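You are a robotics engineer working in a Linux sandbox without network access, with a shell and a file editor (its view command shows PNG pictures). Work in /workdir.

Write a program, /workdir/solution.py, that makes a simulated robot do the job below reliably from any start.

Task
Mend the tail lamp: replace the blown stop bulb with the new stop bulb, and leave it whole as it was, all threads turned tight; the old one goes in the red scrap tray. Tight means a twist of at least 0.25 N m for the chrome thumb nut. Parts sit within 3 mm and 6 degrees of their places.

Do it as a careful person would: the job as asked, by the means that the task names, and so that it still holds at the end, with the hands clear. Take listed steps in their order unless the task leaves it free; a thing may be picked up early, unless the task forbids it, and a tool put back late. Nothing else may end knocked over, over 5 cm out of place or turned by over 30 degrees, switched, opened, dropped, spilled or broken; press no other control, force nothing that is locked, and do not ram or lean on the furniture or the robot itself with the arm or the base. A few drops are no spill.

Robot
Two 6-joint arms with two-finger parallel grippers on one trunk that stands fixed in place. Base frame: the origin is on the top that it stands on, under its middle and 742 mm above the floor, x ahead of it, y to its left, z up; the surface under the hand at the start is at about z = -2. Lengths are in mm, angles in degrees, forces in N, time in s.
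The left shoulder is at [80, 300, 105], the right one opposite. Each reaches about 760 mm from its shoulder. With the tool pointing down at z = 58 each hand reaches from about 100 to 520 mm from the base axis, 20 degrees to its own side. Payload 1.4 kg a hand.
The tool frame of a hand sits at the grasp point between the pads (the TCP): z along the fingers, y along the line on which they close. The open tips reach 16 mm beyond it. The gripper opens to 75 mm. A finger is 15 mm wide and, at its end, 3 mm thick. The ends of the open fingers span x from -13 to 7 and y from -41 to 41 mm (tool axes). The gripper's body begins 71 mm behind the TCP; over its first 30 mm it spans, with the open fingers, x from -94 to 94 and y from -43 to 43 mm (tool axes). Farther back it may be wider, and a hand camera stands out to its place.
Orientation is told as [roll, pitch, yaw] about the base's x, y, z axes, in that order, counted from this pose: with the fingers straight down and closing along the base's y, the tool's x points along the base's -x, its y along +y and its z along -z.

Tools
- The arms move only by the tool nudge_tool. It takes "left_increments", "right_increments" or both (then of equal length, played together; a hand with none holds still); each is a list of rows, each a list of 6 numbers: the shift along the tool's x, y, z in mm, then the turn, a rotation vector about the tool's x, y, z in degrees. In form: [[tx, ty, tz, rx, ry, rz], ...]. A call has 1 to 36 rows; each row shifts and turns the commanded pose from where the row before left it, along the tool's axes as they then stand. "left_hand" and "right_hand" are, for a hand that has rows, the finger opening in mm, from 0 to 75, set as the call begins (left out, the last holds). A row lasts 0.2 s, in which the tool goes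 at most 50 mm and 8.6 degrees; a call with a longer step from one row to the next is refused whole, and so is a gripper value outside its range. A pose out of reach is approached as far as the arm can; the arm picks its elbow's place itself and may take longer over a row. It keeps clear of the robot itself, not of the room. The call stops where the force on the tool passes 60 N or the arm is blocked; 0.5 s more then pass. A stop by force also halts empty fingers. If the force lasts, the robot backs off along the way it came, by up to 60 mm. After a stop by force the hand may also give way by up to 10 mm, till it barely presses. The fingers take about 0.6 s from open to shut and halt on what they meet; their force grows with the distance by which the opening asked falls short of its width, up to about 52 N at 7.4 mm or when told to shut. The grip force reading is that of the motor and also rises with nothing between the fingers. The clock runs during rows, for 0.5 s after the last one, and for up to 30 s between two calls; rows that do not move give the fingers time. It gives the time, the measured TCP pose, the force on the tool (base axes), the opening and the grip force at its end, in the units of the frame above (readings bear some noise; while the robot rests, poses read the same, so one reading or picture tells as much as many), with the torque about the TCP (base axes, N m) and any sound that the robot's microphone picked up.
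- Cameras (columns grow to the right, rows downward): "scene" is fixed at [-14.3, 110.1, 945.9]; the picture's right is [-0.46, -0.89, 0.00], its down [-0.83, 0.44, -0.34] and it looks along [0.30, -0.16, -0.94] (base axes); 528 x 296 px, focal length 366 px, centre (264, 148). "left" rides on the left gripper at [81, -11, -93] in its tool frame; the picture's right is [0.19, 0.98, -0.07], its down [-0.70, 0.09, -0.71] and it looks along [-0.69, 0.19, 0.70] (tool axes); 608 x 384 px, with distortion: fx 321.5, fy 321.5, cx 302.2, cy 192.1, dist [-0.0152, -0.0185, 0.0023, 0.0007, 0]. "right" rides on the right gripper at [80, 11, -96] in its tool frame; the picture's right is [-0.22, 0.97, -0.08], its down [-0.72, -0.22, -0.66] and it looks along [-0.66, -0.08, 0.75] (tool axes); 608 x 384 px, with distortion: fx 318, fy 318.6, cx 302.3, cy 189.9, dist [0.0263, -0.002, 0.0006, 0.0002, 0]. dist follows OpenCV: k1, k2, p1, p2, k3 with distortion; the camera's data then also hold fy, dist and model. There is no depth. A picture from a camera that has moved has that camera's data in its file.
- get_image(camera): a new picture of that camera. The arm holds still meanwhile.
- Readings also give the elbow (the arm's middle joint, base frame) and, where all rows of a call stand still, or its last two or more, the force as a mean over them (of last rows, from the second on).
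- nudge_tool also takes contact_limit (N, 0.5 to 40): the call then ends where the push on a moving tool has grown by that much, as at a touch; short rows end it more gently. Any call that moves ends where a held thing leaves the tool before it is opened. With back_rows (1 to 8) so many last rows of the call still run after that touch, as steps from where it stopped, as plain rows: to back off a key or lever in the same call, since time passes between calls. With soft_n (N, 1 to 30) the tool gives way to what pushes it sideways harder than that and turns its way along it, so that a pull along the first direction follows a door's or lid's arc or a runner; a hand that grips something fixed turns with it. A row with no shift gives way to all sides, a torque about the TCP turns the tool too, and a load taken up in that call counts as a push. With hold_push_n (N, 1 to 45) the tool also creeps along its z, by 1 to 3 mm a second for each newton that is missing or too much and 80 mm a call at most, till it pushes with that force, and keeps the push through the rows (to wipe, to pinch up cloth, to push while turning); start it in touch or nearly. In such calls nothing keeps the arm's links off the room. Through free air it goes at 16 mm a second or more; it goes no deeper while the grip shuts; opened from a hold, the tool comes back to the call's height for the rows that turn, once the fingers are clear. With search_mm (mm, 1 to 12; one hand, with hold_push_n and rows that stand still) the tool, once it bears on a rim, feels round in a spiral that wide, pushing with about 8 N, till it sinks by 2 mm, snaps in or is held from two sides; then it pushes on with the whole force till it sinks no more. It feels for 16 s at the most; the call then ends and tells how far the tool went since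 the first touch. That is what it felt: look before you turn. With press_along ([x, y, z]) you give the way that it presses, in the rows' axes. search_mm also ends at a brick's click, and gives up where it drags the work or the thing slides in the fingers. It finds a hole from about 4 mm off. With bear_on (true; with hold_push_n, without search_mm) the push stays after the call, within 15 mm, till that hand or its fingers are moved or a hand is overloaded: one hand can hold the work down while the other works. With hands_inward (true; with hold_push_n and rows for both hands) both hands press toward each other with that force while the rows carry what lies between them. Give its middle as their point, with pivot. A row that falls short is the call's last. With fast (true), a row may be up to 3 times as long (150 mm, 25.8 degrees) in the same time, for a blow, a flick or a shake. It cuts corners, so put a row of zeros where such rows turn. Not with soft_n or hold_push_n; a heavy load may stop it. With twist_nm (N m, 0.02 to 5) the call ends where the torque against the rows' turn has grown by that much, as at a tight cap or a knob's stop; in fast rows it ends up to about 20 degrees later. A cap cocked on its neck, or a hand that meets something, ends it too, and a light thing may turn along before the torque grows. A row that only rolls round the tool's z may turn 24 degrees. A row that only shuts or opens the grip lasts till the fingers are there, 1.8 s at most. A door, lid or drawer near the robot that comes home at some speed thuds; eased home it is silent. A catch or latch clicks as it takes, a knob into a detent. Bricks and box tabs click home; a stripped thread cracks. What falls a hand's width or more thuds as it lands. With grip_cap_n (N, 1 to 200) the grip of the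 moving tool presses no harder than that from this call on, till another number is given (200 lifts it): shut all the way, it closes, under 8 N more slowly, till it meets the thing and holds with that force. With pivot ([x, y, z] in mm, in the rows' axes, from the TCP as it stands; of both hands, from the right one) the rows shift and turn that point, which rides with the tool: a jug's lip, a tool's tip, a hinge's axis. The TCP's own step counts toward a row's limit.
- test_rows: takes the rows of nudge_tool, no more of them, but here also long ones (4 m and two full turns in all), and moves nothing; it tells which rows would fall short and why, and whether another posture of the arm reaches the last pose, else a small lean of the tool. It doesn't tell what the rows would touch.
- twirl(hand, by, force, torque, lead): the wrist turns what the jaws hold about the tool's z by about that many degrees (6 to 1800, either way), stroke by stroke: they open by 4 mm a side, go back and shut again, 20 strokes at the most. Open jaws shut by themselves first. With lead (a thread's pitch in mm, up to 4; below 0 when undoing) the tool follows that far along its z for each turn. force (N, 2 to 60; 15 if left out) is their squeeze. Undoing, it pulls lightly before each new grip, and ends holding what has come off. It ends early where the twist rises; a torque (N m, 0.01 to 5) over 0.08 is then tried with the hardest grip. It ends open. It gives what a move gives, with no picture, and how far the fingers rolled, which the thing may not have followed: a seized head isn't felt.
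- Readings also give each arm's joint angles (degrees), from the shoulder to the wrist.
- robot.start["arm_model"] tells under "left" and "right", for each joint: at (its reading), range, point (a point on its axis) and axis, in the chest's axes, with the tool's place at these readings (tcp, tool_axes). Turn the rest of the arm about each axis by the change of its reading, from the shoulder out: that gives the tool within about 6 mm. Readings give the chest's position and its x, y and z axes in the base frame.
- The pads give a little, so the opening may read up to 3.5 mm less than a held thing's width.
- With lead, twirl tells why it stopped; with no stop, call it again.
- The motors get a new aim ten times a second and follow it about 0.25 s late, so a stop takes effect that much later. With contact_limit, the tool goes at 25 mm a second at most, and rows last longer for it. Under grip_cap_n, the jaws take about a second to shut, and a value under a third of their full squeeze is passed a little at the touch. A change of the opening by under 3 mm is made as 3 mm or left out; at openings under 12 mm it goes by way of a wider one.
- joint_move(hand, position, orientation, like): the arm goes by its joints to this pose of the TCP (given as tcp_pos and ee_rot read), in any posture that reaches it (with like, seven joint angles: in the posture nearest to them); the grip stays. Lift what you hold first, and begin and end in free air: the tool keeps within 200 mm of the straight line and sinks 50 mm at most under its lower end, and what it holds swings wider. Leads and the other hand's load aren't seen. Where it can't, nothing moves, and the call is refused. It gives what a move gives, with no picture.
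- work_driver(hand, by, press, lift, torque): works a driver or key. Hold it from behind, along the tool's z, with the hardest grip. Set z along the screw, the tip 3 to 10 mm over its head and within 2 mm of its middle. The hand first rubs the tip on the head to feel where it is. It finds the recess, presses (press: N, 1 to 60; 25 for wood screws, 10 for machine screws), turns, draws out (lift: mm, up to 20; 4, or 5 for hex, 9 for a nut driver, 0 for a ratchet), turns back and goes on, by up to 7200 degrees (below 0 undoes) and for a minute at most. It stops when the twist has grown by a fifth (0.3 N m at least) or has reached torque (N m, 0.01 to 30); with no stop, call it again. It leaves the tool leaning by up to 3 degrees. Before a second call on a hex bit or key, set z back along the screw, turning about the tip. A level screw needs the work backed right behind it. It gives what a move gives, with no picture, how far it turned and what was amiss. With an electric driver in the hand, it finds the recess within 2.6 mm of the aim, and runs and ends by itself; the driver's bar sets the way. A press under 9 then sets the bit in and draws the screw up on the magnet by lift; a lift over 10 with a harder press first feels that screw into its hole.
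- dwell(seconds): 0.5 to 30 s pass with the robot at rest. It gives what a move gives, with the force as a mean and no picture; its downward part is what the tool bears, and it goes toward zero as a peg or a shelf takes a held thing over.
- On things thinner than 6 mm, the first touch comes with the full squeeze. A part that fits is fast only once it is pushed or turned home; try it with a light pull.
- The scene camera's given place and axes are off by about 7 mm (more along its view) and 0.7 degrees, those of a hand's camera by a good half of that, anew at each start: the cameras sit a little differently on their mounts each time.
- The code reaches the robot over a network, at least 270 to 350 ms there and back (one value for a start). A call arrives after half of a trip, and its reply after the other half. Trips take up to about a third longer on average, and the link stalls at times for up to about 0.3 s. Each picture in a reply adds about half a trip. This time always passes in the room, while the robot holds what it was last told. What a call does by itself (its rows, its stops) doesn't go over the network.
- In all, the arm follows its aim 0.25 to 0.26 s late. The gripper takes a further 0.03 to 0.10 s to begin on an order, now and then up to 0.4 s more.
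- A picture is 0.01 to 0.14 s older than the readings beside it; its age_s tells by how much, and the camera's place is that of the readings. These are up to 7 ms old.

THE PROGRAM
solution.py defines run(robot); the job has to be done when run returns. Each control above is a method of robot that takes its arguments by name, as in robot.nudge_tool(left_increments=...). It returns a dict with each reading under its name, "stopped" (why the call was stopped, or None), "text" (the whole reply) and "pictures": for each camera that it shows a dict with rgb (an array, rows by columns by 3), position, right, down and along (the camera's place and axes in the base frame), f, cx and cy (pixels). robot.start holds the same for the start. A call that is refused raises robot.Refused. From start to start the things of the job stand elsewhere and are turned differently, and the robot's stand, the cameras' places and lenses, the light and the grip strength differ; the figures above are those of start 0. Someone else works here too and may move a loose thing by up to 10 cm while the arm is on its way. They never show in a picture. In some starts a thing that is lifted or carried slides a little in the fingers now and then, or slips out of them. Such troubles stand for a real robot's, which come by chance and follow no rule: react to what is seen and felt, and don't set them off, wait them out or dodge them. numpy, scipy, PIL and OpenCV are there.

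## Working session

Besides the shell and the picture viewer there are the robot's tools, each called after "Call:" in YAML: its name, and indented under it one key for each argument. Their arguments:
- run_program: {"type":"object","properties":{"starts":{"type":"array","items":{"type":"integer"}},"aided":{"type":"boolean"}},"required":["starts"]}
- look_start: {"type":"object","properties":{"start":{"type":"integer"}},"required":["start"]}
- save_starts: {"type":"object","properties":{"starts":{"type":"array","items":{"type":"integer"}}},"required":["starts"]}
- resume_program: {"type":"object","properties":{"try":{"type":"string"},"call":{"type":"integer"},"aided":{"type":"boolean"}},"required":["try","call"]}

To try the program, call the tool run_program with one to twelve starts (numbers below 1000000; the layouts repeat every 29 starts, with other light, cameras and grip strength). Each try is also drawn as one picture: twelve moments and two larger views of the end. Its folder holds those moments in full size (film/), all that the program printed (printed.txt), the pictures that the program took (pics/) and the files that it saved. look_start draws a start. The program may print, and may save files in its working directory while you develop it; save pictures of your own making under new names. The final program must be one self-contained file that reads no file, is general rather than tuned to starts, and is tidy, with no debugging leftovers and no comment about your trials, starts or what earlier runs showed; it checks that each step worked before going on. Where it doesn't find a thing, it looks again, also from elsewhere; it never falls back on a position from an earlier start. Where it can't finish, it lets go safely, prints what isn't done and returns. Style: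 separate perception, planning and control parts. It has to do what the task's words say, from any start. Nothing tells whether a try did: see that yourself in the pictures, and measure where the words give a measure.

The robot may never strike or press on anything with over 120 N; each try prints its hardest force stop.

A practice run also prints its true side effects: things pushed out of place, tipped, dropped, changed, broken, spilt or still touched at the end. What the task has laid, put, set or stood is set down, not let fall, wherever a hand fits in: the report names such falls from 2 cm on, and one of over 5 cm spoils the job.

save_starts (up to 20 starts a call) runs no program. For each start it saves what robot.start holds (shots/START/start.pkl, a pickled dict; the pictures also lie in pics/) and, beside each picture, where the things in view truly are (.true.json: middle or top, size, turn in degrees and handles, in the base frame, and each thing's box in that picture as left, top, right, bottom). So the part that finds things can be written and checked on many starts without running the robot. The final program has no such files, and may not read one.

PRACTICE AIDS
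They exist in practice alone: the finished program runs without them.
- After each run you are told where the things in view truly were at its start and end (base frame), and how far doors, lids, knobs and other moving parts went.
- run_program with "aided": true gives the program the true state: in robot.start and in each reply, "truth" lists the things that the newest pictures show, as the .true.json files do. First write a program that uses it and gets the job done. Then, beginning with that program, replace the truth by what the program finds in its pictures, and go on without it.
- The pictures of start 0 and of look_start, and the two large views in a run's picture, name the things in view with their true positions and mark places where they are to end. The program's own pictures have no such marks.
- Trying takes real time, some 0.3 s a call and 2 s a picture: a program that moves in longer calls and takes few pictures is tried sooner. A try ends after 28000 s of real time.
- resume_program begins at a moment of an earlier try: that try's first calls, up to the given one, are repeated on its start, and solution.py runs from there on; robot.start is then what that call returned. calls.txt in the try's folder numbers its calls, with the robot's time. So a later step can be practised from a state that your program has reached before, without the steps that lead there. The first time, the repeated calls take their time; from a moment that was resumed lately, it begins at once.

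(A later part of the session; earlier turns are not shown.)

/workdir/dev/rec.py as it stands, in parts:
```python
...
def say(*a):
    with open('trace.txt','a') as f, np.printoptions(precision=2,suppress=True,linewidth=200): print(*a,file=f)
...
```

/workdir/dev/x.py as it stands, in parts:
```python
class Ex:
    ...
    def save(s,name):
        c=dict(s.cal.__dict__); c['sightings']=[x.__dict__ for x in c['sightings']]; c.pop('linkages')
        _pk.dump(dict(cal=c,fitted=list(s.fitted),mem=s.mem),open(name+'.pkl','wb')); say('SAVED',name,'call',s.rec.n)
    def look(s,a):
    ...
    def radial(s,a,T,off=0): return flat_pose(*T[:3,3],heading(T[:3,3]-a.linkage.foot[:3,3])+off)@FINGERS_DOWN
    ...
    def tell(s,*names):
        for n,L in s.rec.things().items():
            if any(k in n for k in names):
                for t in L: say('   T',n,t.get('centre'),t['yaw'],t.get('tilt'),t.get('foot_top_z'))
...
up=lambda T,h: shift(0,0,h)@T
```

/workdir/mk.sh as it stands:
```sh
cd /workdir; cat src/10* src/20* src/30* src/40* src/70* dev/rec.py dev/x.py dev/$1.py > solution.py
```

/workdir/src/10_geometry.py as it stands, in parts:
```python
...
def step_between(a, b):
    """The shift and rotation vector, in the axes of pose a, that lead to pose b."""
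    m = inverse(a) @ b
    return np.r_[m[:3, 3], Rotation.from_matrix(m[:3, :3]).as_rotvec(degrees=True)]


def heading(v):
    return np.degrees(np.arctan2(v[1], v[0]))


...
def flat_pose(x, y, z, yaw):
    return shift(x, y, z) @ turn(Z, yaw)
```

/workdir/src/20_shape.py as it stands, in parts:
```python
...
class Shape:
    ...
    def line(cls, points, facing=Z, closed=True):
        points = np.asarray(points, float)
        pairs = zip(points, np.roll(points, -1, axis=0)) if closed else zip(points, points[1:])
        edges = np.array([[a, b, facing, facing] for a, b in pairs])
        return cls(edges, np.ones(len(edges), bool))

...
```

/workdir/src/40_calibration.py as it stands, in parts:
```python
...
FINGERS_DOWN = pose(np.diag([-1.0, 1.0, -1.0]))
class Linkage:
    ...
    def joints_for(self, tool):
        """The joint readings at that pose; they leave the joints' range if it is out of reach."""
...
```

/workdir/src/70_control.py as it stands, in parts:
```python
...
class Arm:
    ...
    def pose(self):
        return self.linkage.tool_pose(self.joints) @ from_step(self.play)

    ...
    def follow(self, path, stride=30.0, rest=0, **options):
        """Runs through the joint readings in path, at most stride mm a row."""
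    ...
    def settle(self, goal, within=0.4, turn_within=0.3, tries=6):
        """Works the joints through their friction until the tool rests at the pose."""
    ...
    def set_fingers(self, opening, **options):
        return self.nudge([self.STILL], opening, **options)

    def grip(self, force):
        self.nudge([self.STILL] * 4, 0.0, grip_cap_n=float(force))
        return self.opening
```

```bash
cd /workdir && cat runs/006_start0/trace.txt | cut -c1-330 | sed -n 1,75p; cat dev/sf.py dev/lg.py dev/mont.py
```

```text
truth {'name': 'chrome lamp surround', 'centre': [279.0, -95.0, 53.0], 'size': [252.0, 56.0, 9.0], 'yaw': -83.0, 'tilt': 0, 'foot_top_z': [49.0, 58.0]}
  #1 nudge right=8 t=3.5 [ 219.5 -342.8  156.2] [ -0.1  -6.7 -15.1] [2.6 0.3 1.9] w 75.0 0.0 
  #2 nudge left=8 t=6.0 [221.7 342.6 156. ] [ 0.  -7.6 15.1] [2.4 0.3 1.4] w 75.0 0.1 
  #3 nudge right=9 t=8.8 [ 196.3 -171.7  135.1] [ 0.   0.3 43.2] [-2.  -3.2 -2.1] w 75.0 0.0 
  #4 get_i camera=right 
look 4 right 0.72 342 play [ 0.01  0.    0.    0.02 -0.01  0.  ] lamp [284.68 -92.47  -4.78] -82.17 258.7
  #5 nudge right=9 t=13.0 [ 220.8 -130.8  133.3] [ -0.5   1.1 -16.5] [-1.8 -1.5 -2.1] w 75.0 0.0 
  #6 get_i camera=right 
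look 6 right 0.65 486 play [-0.04  0.14 -0.03 -0.   -0.03 -0.04] lamp [282.45 -94.89  -3.3 ] -83.11 252.1
  #7 nudge right=15 t=18.2 [ 278.4 -202.5  134.2] [ 1.3 -0.4 87. ] [-1.8  0.  -1.9] w 75.0 0.1 
  #8 get_i camera=right 
look 8 right 0.62 504 play [-0.    0.33 -0.01  0.2  -0.07  0.02] lamp [283.43 -94.9   -3.4 ] -83.81 254.9
  #9 nudge right=9 t=22.4 [ 258.4 -222.   134.4] [ 1.4  1.  24.2] [1.1 0.9 1.1] w 75.0 0.0 
  #10 get_i camera=right 
look 10 right 0.63 471 play [-0.08 -0.14  0.17 -0.11 -0.27 -0.03] lamp [284.68 -93.5   -3.51] -83.96 255.0
  #11 nudge right=1 right_hand=42.0 t=25.4 [ 258.  -221.9  134.1] [ 1.4  1.  24.2] [1.  1.5 0.6] w 42.0 0.1 
  #12 nudge right=11 t=28.5 [ 292.8 -206.5   99.1] [ 1.4  1.8 23.8] [-1.9 -0.7 -0.7] w 42.0 0.0 
  #13 get_i camera=right 
look 13 right 0.63 423 play [ 0.09 -0.6  -0.01 -0.02 -0.03  0.2 ] lamp [285.1  -92.5   -3.85] -83.55 255.0
  #14 nudge right=2 t=31.4 [ 292.6 -206.9   98.5] [ 1.4  1.6 23.8] [-0.6 -0.8  0.3] w 42.0 0.0 
  #15 nudge right=2 t=32.7 [ 291.8 -207.    99.3] [ 1.4  1.6 23.8] [2.4 0.4 0.2] w 42.0 0.0 
settled [ 0.1   0.11  0.   -0.03 -0.02  0.04]
  #16 nudge right=5 t=34.6 [ 291.7 -207.1   77.6] [ 1.5  1.3 23.7] [0.1 0.5 1.3] w 42.0 0.0 
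  #17 get_i camera=right 
look 17 right 0.6 427 play [-0.04 -0.08  0.28 -0.08  0.05  0.08] lamp [285.05 -92.54  -3.53] -83.54 254.7
  #18 nudge right=2 t=37.4 [ 291.4 -207.7   77.2] [ 1.3  1.5 23.7] [-2.4 -0.9 -0.8] w 42.0 0.1 
  #19 nudge right=2 t=38.7 [ 291.4 -207.7   77.2] [ 1.3  1.5 23.7] [-2.2 -1.  -0.6] w 42.0 0.1 
  #20 nudge right=2 t=40.0 [ 291.4 -207.7   77.2] [ 1.3  1.5 23.7] [-1.1 -0.1 -0.7] w 42.0 0.2 
  #21 nudge right=2 t=41.3 [ 291.6 -207.2   78.5] [ 1.3  1.5 23.8] [-1.8  0.2 -1.2] w 42.0 0.1 
  #22 nudge right=2 t=42.6 [ 292.1 -208.    77.9] [ 1.3  1.4 23.6] [0.1 0.7 1.3] w 42.0 0.1 
  #23 nudge right=2 t=44.0 [ 291.6 -207.5   77.7] [ 1.3  1.5 23.7] [1.4 0.2 1.3] w 42.0 0.1 
settled [ 0.12  0.05 -0.02 -0.04 -0.04  0.05]
   T chrome thumb nut [266.0, 16.0, 65.0] -83.0 0 [58.0, 72.0]
   T chrome thumb nut [292.0, -205.0, 67.0] -56.0 0 [59.0, 74.0]
SAVED nut1 call 23
  #24 twirl hand=right by=-1800 force=30 lead=-1.5 torque=1.0 t=110.7 [ 288.2 -210.5   75.5] [  1.5  -2.8 144.5] [ 0.4 -1.2  1.6] w 74.6 0.0 >> fingers rolled: -116.0 / strokes: 4
  #25 get_i camera=right 
look 25 right 0.53 363 play [ 0.47  0.29  0.   -0.17  0.06  0.02] lamp [285.26 -92.81  -4.1 ] -83.84 253.9
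   T chrome thumb nut [266.0, 16.0, 65.0] -83.0 0 [58.0, 72.0]
   T chrome thumb nut [292.0, -205.0, 67.0] 59.0 0 [60.0, 74.0]
rel [   5.86   -4.56    1.56   -1.58    0.58 -120.66]
  #26 twirl hand=right by=-1800 force=30 lead=-1.5 torque=1.0 t=187.5 [ 288.8 -210.3   74.6] [  0.4  -2.5 143.4] [ 0.5 -0.4 -0.1] w 74.6 0.1 >> fingers rolled: -14.0 / strokes: 3
  #27 get_i camera=right 
look 27 right 0.54 346 play [ 0.33 -0.01 -0.25 -0.1   0.09 -0.09] lamp [285.63 -92.54  -4.3 ] -83.91 254.1
   T chrome thumb nut [266.0, 16.0, 65.0] -83.0 0 [58.0, 72.0]
   T chrome thumb nut [292.0, -205.0, 67.0] 70.0 0 [60.0, 74.0]
rel [   4.68   -4.47    2.06   -0.54   -0.42 -119.59]
  #28 twirl hand=right by=-1800 force=30 lead=-1.5 torque=1.0 t=252.5 [ 292.1 -202.3   72.4] [ -0.2  -2.  120.2] [2.6 1.2 0. ] w 75.0 0.1 >> fingers rolled: -74.0 / strokes: 2
  #29 get_i camera=right 
look 29 right 0.51 395 play [ 0.53 -0.63 -0.11 -0.34  0.24 -0.27] lamp [285.31 -92.88  -4.06] -83.88 254.0
   T chrome thumb nut [266.0, 16.0, 65.0] -83.0 0 [58.0, 72.0]
   T chrome thumb nut [292.0, -205.0, 67.0] 142.0 0 [60.0, 74.0]
rel [ -1.4    2.38   4.34   0.51  -1.22 -96.59]
  #30 nudge right=7 t=256.3 [ 288.9 -204.6   97. ] [  0.4  -2.  120.2] [ 0.3 -0.1 -2.5] w 75.0 0.0 
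  #31 get_i camera=right 
look 31 right 0.64 335 play [ 0.11 -0.16 -0.13  0.04  0.25 -0.  ] lamp [285.25 -92.87  -4.02] -83.85 254.0
   T chrome thumb nut [266.0, 16.0, 65.0] -83.0 0 [58.0, 72.0]
   T chrome thumb nut [292.0, -205.0, 67.0] 142.0 0 [60.0, 74.0]
  #32 nudge right=18 t=262.2 [ 216.6 -328.7  109.5] [ 1.2  1.4 -7.7] [1.  0.7 0.7] w 75.0 0.1 
  #33 nudge right=14 t=265.5 [ 211.6 -328.    43.9] [ 1.3  2.1 -8.6] [0.6 0.2 1.6] w 75.0 0.1 >> right hand out of reach, approached as far as the arm can: row 12 (row 12: the arm would meet the robot's body; short by 6.0 mm and 0.0 degrees)
  #34 get_i camera=right 
look 34 right 0.75 70 play [ 0.19  0.22 -0.14 -0.24 -0.   -0.11] lamp [283.94 -93.44  -4.16] -83.66 254.0
  #35 nudge contact_limit=4 right=20 t=271.8 [ 212.6 -328.3   40.8] [ 1.3  2.1 -8.7] [0.6 0.4 1.4] w 75.0 0.1 
touch 43.26445380007863
  #36 nudge right=1 right_hand=42.0 t=273.1 [ 212.4 -328.2   40.3] [ 1.3  2.1 -8.8] [ 1.1 -0.4  0.6] w 41.8 0.1 
  #37 nudge right=2 t=274.4 [ 216.5 -328.2   48.8] [ 1.1  1.5 -9.1] [-0.4 -0.5 -2. ] w 41.8 0.1 
  #38 get_i camera=right 
look 38 right 0.77 81 play [-0.14 -0.29 -0.1  -0.24 -0.01 -0.02] lamp [284.27 -93.07  -4.3 ] -83.66 253.9
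   T chrome thumb nut [266.0, 16.0, 65.0] -83.0 0 [58.0, 72.0]
   T chrome thumb nut [292.0, -205.0, 67.0] 142.0 0 [60.0, 74.0]
  #39 nudge right=7 t=278.1 [ 214.  -328.5  128. ] [ 0.9  1.4 -8.8] [-0.5  0.6 -1.6] w 41.8 0.1 
  #40 nudge right=2 t=279.3 [ 218.1 -341.6  155.4] [  0.2  -7.  -14.5] [ 0.4  1.8 -2.7] w 41.8 0.0 
  #41 nudge left=18 t=283.8 [232.8   4.3 134.6] [  0.1  -0.3 -60.2] [ 0.3 -0.3  0.5] w 75.0 0.0 
  #42 get_i camera=left 
look 42 left 0.65 508 play [ 0.04 -0.03  0.03 -0.01 -0.04  0.01] lamp [287.12 -95.72  -3.38] -84.3 254.0
# offline shape fitting helpers
from lg import *
import os
exec(open('/workdir/dev/base.py').read()); exec(open('/workdir/dev/kin.py').read())
exec(open('/workdir/src/10_geometry.py').read()); exec(open('/workdir/src/20_shape.py').read())
def tool_of(rd,c): return pose(rpy2R(rd[c+'_ee_rot']),rd[c+'_tcp_pos'])
def draw(pic,items,sc=2,crop=None,gamma=0.8):
    im=cv2.resize((255*(pic.rgb[...,::-1]/255)**gamma).astype(np.uint8),None,fx=sc,fy=sc,interpolation=cv2.INTER_CUBIC); allp=[]
    for shape,place,screen in items:
        t=Trace(pic,shape,place,screen)
        if len(t.pixels)==0: continue
        o,c=pic.edges_across(t.pixels,t.normals,1.5); allp.append(t.pixels)
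        for p,oo,cc in zip(t.pixels,o,c): cv2.circle(im,tuple(int(v) for v in ((p+0.5)*sc-0.5)*16),18,(0,255,0) if cc>0.3 and abs(oo)<0.8 else (255,0,255),-1,cv2.LINE_AA,4)
    if crop is not None and allp:
        c=(np.vstack(allp).min(0)+np.vstack(allp).max(0))/2*sc
        im=cv2.getRectSubPix(im,crop,(float(int(c[0]))+.5,float(int(c[1]))+.5))
    return im
def grid(ims,cols,out='/workdir/dev/m.png'):
    ims=list(ims)
    while len(ims)%cols: ims.append(np.zeros_like(ims[0]))
    cv2.imwrite(out,np.vstack([np.hstack(ims[i:i+cols]) for i in range(0,len(ims),cols)]))
def nearest_on(ends,pts):
    d=ends[:,1]-ends[:,0]; t=(((pts[:,None]-ends[:,0])*d).sum(2)/(d*d).sum(1)).clip(0,1); q=ends[:,0]+t[...,None]*d
    i=((q-pts[:,None])**2).sum(2).argmin(1); return q[np.arange(len(pts)),i]
def shape_fit(obs,make,par,sig,iters=4,reach=2.0):
    """obs: dicts pic,guess,spread,u,screen,key; make(par,key)->Shape"""
    names=list(sig); p0=dict(par); par=dict(par)
    for it in range(iters):
        cache={}; Hh=np.diag([1/sig[n]**2 for n in names]); g=np.array([(p0[n]-par[n])/sig[n]**2 for n in names]); res=[]; back=[]; G={}
        for o in obs:
            k=o.get('key')
            if k not in cache: cache[k]=[make(par,k)]+[make({**par,n:par[n]+0.01},k) for n in names]
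            sh=cache[k]; pic=o['pic']; pl=o['guess']@from_step(o['spread']@o['u']); t=Trace(pic,sh[0],pl,o['screen'])
            if len(t.pixels)<8: continue
            off,cl=pic.edges_across(t.pixels,t.normals,reach); w=cl**2/(1+(off/(0.4*reach))**2)/0.64; eye=inverse(pl)[:3,3]
            A=np.einsum('ni,nij->nj',t.normals,t.motion)@o['spread']
            B=np.array([((pic.project(apply(pl,nearest_on(s.contour(eye),t.points)))-t.pixels)*t.normals).sum(1)*100 for s in sh[1:]]).T
            w=w*(np.abs(B).max(1)<12)
            G.setdefault(o.get('group',id(o)),[]).append((o,A,B,w,off)); res.append((cl*np.exp(-(off/1.2)**2)).mean()); o['match']=res[-1]
        for L in G.values():
            os_=[l[0] for l in L]; A,B,w,off=[np.concatenate([l[i] for l in L]) for i in (1,2,3,4)]
            AA=np.linalg.inv(A.T@(A*w[:,None])+np.eye(A.shape[1])); AB=A.T@(B*w[:,None]); ga=A.T@(w*off)-os_[0]['u']
            Hh+=B.T@(B*w[:,None])-AB.T@AA@AB; g+=B.T@(w*off)-AB.T@AA@ga; back+=[(o,AA,AB,ga) for o in os_]
        d=np.linalg.solve(Hh,g)
        for n,x in zip(names,d): par[n]+=x
        for o,AA,AB,ga in back: o['u']=o['u']+AA@(ga-AB@d); o['place']=o['guess']@from_step(o['spread']@o['u'])
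        print('it',it,'match',np.mean(res).round(3),'step',np.abs(d).max().round(2),flush=True)
    sd=np.sqrt(np.diag(np.linalg.inv(Hh)))
    print({n:round(float(v),2) for n,v in par.items()}); print('sd>0.15',{n:round(float(s),2) for n,s in zip(names,sd) if s>0.15})
    return par
def mkobs(pic,shape,guess,spread,screen=Shape(),key=None,**kw):
    f=Fit(pic,shape,guess,spread,screen,**kw); pic._nearness=None
    return dict(pic=pic,guess=guess,spread=spread,u=np.linalg.lstsq(spread,step_between(guess,f.place),rcond=None)[0],screen=screen,key=key,match=f.match,count=f.count,place=f.place,info=f.information)
exec(open('/workdir/src/30_parts.py').read())
def mount_of(rd,c,pic):
    g=inverse(pic.stated)@tool_of(rd,c); cam=inverse(g); S=np.eye(6); S[:3,3:]=cross_matrix(cam[:3,3])*np.pi/180; S[:3,:3]=cam[:3,:3]
    return inverse(Fit(pic,finger_outline(rd[c+'_gripper_width']),g,S@np.diag([2.4,2.4,5,.25,.25,.25])).place)
def prep(run,mrun=None):
    S=[s for s in shots(run) if s['cam']!='scene']; M={}
    for s in ([s for s in shots(mrun) if s['cam']!='scene'] if mrun else S)[:2]: M[s['cam']]=mount_of(s['rd'],s['cam'],Picture(s['pic']))
    for s in S:
        c=s['cam']; s['M']=M[c]; s['tool']=tool_of(s['rd'],c); s['screen']=hand_bulk(s['rd'][c+'_gripper_width']).at(inverse(M[c]))
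        s['T']={}
        for t in s['truth'] or []: s['T'].setdefault(t['name'],[]).append(t)
    return S
def lamp_truth(start):
    T={}
    for t in json.load(open(f'/workdir/shots/{start}/pics/000_scene.true.json'))['things']: T.setdefault(t['name'],[]).append(t)
    s=T['chrome lamp surround'][0]; n=[np.array(t['centre']) for t in T['chrome thumb nut']]
    return flat_pose(*s['centre'][:2],T['red scrap tray'][0]['foot_top_z'][0],heading(n[1]-n[0]) if len(n)>1 else s['yaw']),s['size'][0]/260
def scan(obs,make,par,names,rng=6,step=0.75):
    par=dict(par)
    for n in names:
        vs=par[n]+np.arange(-rng,rng+.01,step); sc=[]
        for v in vs:
            cache={}; a=b=0
            try:
              for o in obs:
                k=o.get('key')
                if k not in cache: cache[k]=make({**par,n:v},k)
                t=Trace(o['pic'],cache[k],o['place'],o['screen'])
                if len(t.pixels)<3: continue
                off,cl=o['pic'].edges_across(t.pixels,t.normals,2); a+=(cl*np.exp(-(off/1.2)**2)).sum(); b+=len(off)
            except Exception as e: pass
            sc.append(a/(b+1))
        par[n]=float(vs[np.argmax(sc)]); print(n,round(par[n],1),round(max(sc),3),end='; ',flush=True)
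    print(); return par
import pickle,numpy as np,cv2
np.set_printoptions(precision=2,suppress=True,linewidth=170)
def load(run):
    out=[]
    with open(f'/workdir/runs/{run}/log.pkl','rb') as f:
        while True:
            try: out.append(pickle.load(f))
            except (EOFError,pickle.UnpicklingError): break
    return out
def shots(run):
    last={};note={};out=[]
    for name,kw,d in load(run):
        if name=='note': note=kw; continue
        last={**last,**d}
        for c,p in d['pictures'].items():
            p=dict(p); p['bgr']=cv2.imdecode(np.frombuffer(p.pop('png'),np.uint8),1); p['rgb']=p['bgr'][...,::-1]
            out.append(dict(cam=c,pic=p,rd=last,note=note,truth=d.get('truth')))
    return out
import sys,cv2,numpy as np,os
out=sys.argv[1]; cols=int(sys.argv[2]); sc=float(sys.argv[3]); fs=sys.argv[4:]
ims=[]
for f in fs:
    crop=None
    if ':' in f: f,c=f.split(':'); crop=list(map(int,c.split(',')))
    im=cv2.imread(f)
    if crop: im=im[crop[1]:crop[3],crop[0]:crop[2]]
    im=cv2.resize(im,None,fx=sc,fy=sc,interpolation=cv2.INTER_CUBIC if sc>1 else cv2.INTER_AREA)
    cv2.putText(im,os.path.basename(f)[:-4],(3,14),0,0.45,(0,255,255),1); ims.append(im)
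h=max(i.shape[0] for i in ims); w=max(i.shape[1] for i in ims)
ims=[cv2.copyMakeBorder(i,0,h-i.shape[0],0,w-i.shape[1],0) for i in ims]
while len(ims)%cols: ims.append(np.zeros_like(ims[0]))
cv2.imwrite(out,np.vstack([np.hstack(ims[i:i+cols]) for i in range(0,len(ims),cols)]))
```

View /workdir/start0/pics/000_scene.png

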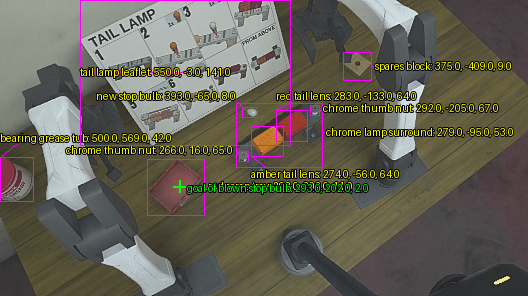

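```bash
cd /workdir && cat runs/006_start0/trace.txt | cut -c1-300 | sed -n 76,140p | grep -v "^   T\|get_i"; ls runs/006_start0 runs/006_start0/pics | head -70; python3 dev/mont.py dev/m.png 2 1 runs/006_start0/pics/013_right.png runs/006_start0/pics/017_right.png
```

```text
  #43 nudge left=7 t=287.6 [300.5  43.3 133.8] [  -2.2    2.1 -104.5] [ 1.6 -1.9  1.4] w 75.0 0.0 
look 44 left 0.67 490 play [-0.12 -0.1   0.22 -0.28 -0.03  0.02] lamp [287.62 -96.28  -2.98] -84.38 254.2
LIMIT [59.43 31.8  62.32 89.75 89.85 53.83]
  #45 nudge left=14 t=292.8 [221.8 -42.7 133.2] [ 0.8  0.7 -6.1] [-2.   2.3 -1.6] w 75.0 0.1 
look 46 left 0.71 495 play [-0.36  0.18  0.22  0.02 -0.02 -0.09] lamp [288.45 -96.91  -3.08] -84.56 254.5
  #47 nudge left=7 t=296.7 [247.4  59.7 133.2] [  0.2   4.7 -50.1] [ 2.5 -3.4  0. ] w 75.0 0.0 
look 48 left 0.63 296 play [ 0.11 -0.18 -0.17 -0.28  0.02  0.23] lamp [288.54 -96.95  -3.13] -84.58 254.5
  #49 nudge left=1 left_hand=42.0 t=299.2 [247.5  59.8 133.4] [  0.1   4.7 -50.1] [ 2.4 -3.4  1.6] w 42.0 0.1 
  #50 nudge left=11 t=302.3 [274.3  31.4 102. ] [ -0.5   3.8 -49.8] [-1.5  2.2 -1.1] w 42.0 0.1 
look 51 left 0.58 445 play [ 0.33  0.31  0.3  -0.06 -0.2   0.16] lamp [289.43 -98.09  -3.6 ] -84.87 254.3
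  #52 nudge left=2 t=304.9 [271.4  30.9 101.8] [ -0.6   4.4 -49.5] [-1.8  2.6 -1.5] w 42.0 0.0 
settled [-0.27  0.11 -0.07 -0.21 -0.11  0.04]
  #53 nudge left=5 t=306.8 [273.5  30.4  80.9] [ -0.3   3.8 -49.4] [ 0.7 -0.9  1.5] w 42.0 0.0 
look 54 left 0.6 420 play [ 0.39  0.84 -0.31  0.3   0.3  -0.14] lamp [289.65 -98.23  -4.09] -84.94 254.3
  #55 nudge left=2 t=309.5 [271.7  31.9  76.8] [  0.    4.2 -49.6] [0.8 0.6 0.1] w 42.0 0.0 
  #56 nudge left=2 t=311.0 [270.6  29.6  77.9] [  0.    3.8 -50. ] [ 0.2  0.7 -1.7] w 42.0 0.1 
  #57 nudge left=2 t=312.4 [271.6  30.1  79.5] [  0.2   3.6 -49.6] [ 0.8 -0.6 -1.2] w 42.0 0.0 
  #58 nudge left=2 t=313.7 [269.9  30.6  81.5] [ -0.1   3.5 -50. ] [ 0.5 -0.7  0. ] w 42.0 0.0 
  #59 nudge left=2 t=315.0 [271.5  30.9  81.6] [  0.1   3.3 -49.7] [-0.2 -0.5 -1.7] w 42.0 0.0 
  #60 nudge left=2 t=316.3 [271.9  29.3  80.9] [  0.2   3.3 -49.8] [-2.5  2.  -0.1] w 42.0 0.0 
settled [ 1.59 -0.2   1.62  0.15  0.38  0.  ]
SAVED nut-1 call 60
  #61 twirl hand=left by=-1800 force=30 lead=-1.5 torque=1.0 t=385.1 [277.3  30.4  72.6] [ 1.1 -2.1 72.5] [0.2 1.2 0.1] w 74.8 0.1 >> fingers rolled: -102.0 / strokes: 4
look 62 left 0.59 258 play [-0.54 -0.93  0.47  0.52 -0.17 -0.  ] lamp [288.02 -97.61  -3.24] -84.52 254.0
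rel [  -2.4     4.94    1.83    1.36   -4.29 -122.6 ]
  #63 twirl hand=left by=-1800 force=30 lead=-1.5 torque=1.0 t=438.6 [287.9  37.7  73.3] [ 2.4 -4.2 23.1] [-0.4 -0.5  0.9] w 0.0 14.6 >> fingers rolled: 0.0 / strokes: 0 / stopped: the grip shut on nothing
look 64 left 0.52 236 play [-0.61  0.69  0.02 -0.14 -0.11  0.01] lamp [288.86 -98.74  -3.52] -84.78 253.9
rel [ -4.07  19.25   3.21  -3.13  -6.19 -73.09]
  #65 nudge left=7 t=442.4 [287.7  37.3  94. ] [ 2.6 -4.  23. ] [ 1.5 -1.2 -0.5] w 0.0 14.4 
look 66 left 0.67 114 play [-0.49  0.22  0.02 -0.08 -0.14  0.11] lamp [289.08 -99.14  -3.52] -84.85 253.9
  #67 nudge left=11 t=447.0 [184.3 122.9 108.9] [ -0.4   3.6 -52.1] [ 1.3 -0.1  1.3] w 0.0 14.4 
  #68 nudge left=14 t=450.7 [179.7 125.4  26.4] [ -0.5   4.2 -53.1] [1.2 0.9 0.3] w 0.0 14.4 
look 69 left 0.0 0 play [0. 0. 0. 0. 0. 0.] lamp [289.08 -99.14  -3.52] -84.85 253.9
  #70 nudge contact_limit=4 left=11 t=453.7 [179.2 126.4  16.5] [ -0.5   4.3 -53.2] [ 0.6 -1.1  0.4] w 0.0 14.5 >> stopped in row 8 (left hand): the force on the tool changed by as much as was asked; the commanded pose now lies on the row's line, as far along as the tool got
touch 17.837981680613694
  #71 nudge left=1 left_hand=42.0 t=455.2 [178.7 126.8  16.6] [ -0.5   4.4 -53.1] [ 0.6  1.5 -0.3] w 42.3 0.0 
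  #72 nudge left=6 t=457.3 [180.6 125.7  50.8] [ -0.6   4.2 -53. ] [-1.3 -0.2 -1.2] w 42.3 0.1 
look 73 left 0.74 54 play [0. 0. 0. 0. 0. 0.] lamp [289.08 -99.14  -3.52] -84.85 253.9
  #74 nudge left=7 t=460.8 [182.  126.1 130.1] [ -0.6   4.2 -52.7] [-1.1  0.1 -1.8] w 42.3 0.1 
  #75 nudge left=9 t=463.6 [219.1 341.6 159.2] [-0.2 -7.5 15.3] [ 0.5 -0.2 -0.7] w 42.3 0.1 
SAVED nutsoff call 75
runs/006_start0:
calls.txt
film
film.png
log.pkl
nut-1.pkl
nut1.pkl
nutsoff.pkl
pics
printed.txt
solution.py
trace.txt

runs/006_start0/pics:
000_left.json
000_left.png
000_right.json
000_right.png
000_scene.json
000_scene.png
005_right.json
005_right.png
008_right.json
008_right.png
011_right.json
011_right.png
013_right.json
013_right.png
017_right.json
017_right.png
022_right.json
022_right.png
033_right.json
033_right.png
036_right.json
036_right.png
039_right.json
039_right.png
041_right.json
041_right.png
044_right.json
044_right.png
049_right.json
049_right.png
054_left.json
054_left.png
056_left.json
056_left.png
058_left.json
058_left.png
060_left.json
060_left.png
064_left.json
064_left.png
067_left.json
067_left.png
077_left.json
077_left.png
080_left.json
080_left.png
082_left.json
082_left.png
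085_left.json
085_left.png
089_left.json
089_left.png
```

View /workdir/dev/m.png

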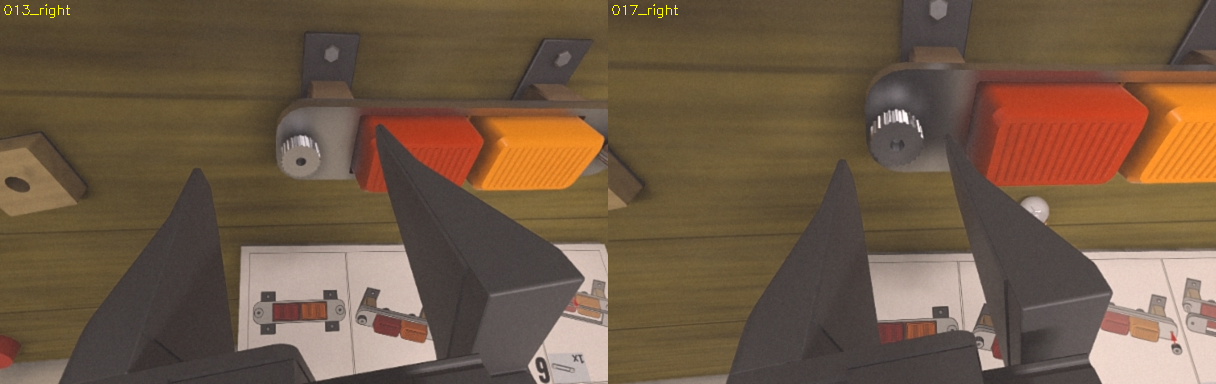

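```bash
cd /workdir && sed -n 1,30p runs/006_start0/calls.txt | cut -c1-150
cat > dev/e5.py <<'E'
def roll(a,C,y0,y1,rise=0,first=0,**kw):
    n=int(abs(y1-y0)/7.5)+1
    path=[a.joints_for(flat_pose(C[0],C[1],C[2]+rise*k/n,y0+(y1-y0)*k/n)@FINGERS_DOWN) for k in range(n+1)]
    path=[b+a.DEAD_BAND*np.clip((b-p)/(0.5*a.DEAD_BAND),-1,1) for p,b in zip(path,path[1:])]
    return a.follow(path,rest=1,**kw)
def unscrew(e,a,end):
    G=e.radial(a,e.at(115*end,0,61.7,dz=20)); C=G[:3,3].copy(); mid=heading(-G[:3,0])
    at=lambda y: flat_pose(*C,y)@FINGERS_DOWN
    roll(a,C,mid,mid-90,opening=38); e.look(a)
    for i in range(20):
        a.settle(at(mid-90),0.8,0.5,3); say('before',step_between(at(mid-90),a.pose)); w=a.grip(30); say('gripped',w,step_between(at(mid-90),a.pose))
        roll(a,C,mid-90,mid+90,0.5); C[2]+=0.5; say('rolled',step_between(at(mid+90),a.pose)); z=a.pose[2,3]; P=a.pose
        a.line(up(P,8),4,rest=1); say('PULL',a.pose[2,3]-z); e.look(a); e.tell('nut')
        if a.pose[2,3]-z>5: return True
        a.line(P,4); a.set_fingers(38); roll(a,C,mid+90,mid-90)
def run(robot):
    e=Ex(robot,'/workdir/runs/006_start0/nut1.pkl'); R,L=e.arms['right'],e.arms['left']
    unscrew(e,R,1); del e.fitted['nut1']
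    R.line(up(R.pose,15)); e.look(R); e.save('off')
E
sh mk.sh e5
```

```text
1 3.5 s nudge_tool
2 6.0 s nudge_tool
3 8.8 s nudge_tool
4 9.2 s get_image
5 13.0 s nudge_tool
6 13.4 s get_image
7 18.2 s nudge_tool
8 18.7 s get_image
9 22.4 s nudge_tool
10 22.9 s get_image
11 25.4 s nudge_tool
12 28.5 s nudge_tool
13 29.0 s get_image
14 31.4 s nudge_tool
15 32.7 s nudge_tool
16 34.6 s nudge_tool
17 35.0 s get_image
18 37.4 s nudge_tool
19 38.7 s nudge_tool
20 40.0 s nudge_tool
21 41.3 s nudge_tool
22 42.6 s nudge_tool
23 44.0 s nudge_tool
24 110.7 s twirl
25 111.0 s get_image
26 187.5 s twirl
27 187.8 s get_image
28 252.5 s twirl
29 252.9 s get_image
30 256.3 s nudge_tool
```

Call:
resume_program:
  try: "006_start0"
  call: 23
  aided: true

```text
start 0: the program ran to its end; ended at 282 s after 97 calls; force stops 0; side effects: tl nut is still touched; picture: runs/007_start0/film.png
truly, at the start (base frame, mm): amber tail lens middle [274.0, -56.0, 64.0], turned -83.0 degrees; red tail lens middle [283.0, -133.0, 64.0], turned -83.0 degrees; chrome lamp surround middle [279.0, -95.0, 53.0], turned -83.0 degrees; new stop bulb middle [393.0, -65.0, 8.0], turned 97.0 degrees; chrome thumb nut middle [266.0, 16.0, 65.0], turned -83.0 degrees; chrome thumb nut middle [292.0, -205.0, 67.0], turned -56.0 degrees; red scrap tray inside top [293.0, 202.0, 2.0], turned -66.0 degrees; spares block middle [375.0, -409.0, 9.0], turned -71.0 degrees; red scrap tray middle [293.0, 202.0, 11.0], turned -66.0 degrees; bearing grease tub middle [500.0, 569.0, 42.0], turned -101.0 degrees; tail lamp leaflet middle [550.0, -3.0, 141.0], turned -86.0 degrees; primer aerosol middle [636.0, -671.0, 104.0], turned -141.0 degrees
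truly, at the end (base frame, mm): amber tail lens middle [274.0, -56.0, 64.0], turned -83.0 degrees; red tail lens middle [283.0, -133.0, 64.0], turned -83.0 degrees; chrome lamp surround middle [279.0, -95.0, 53.0], turned -83.0 degrees; new stop bulb middle [393.0, -65.0, 8.0], turned 97.0 degrees; chrome thumb nut middle [266.0, 16.0, 65.0], turned -83.0 degrees; chrome thumb nut middle [293.0, -204.0, 93.0], turned -54.0 degrees; red scrap tray inside top [293.0, 202.0, 2.0], turned -66.0 degrees; red scrap tray middle [293.0, 202.0, 11.0], turned -66.0 degrees; tail lamp leaflet middle [550.0, -3.0, 141.0], turned -86.0 degrees; bearing grease tub middle [500.0, 569.0, 42.0], turned -101.0 degrees
```

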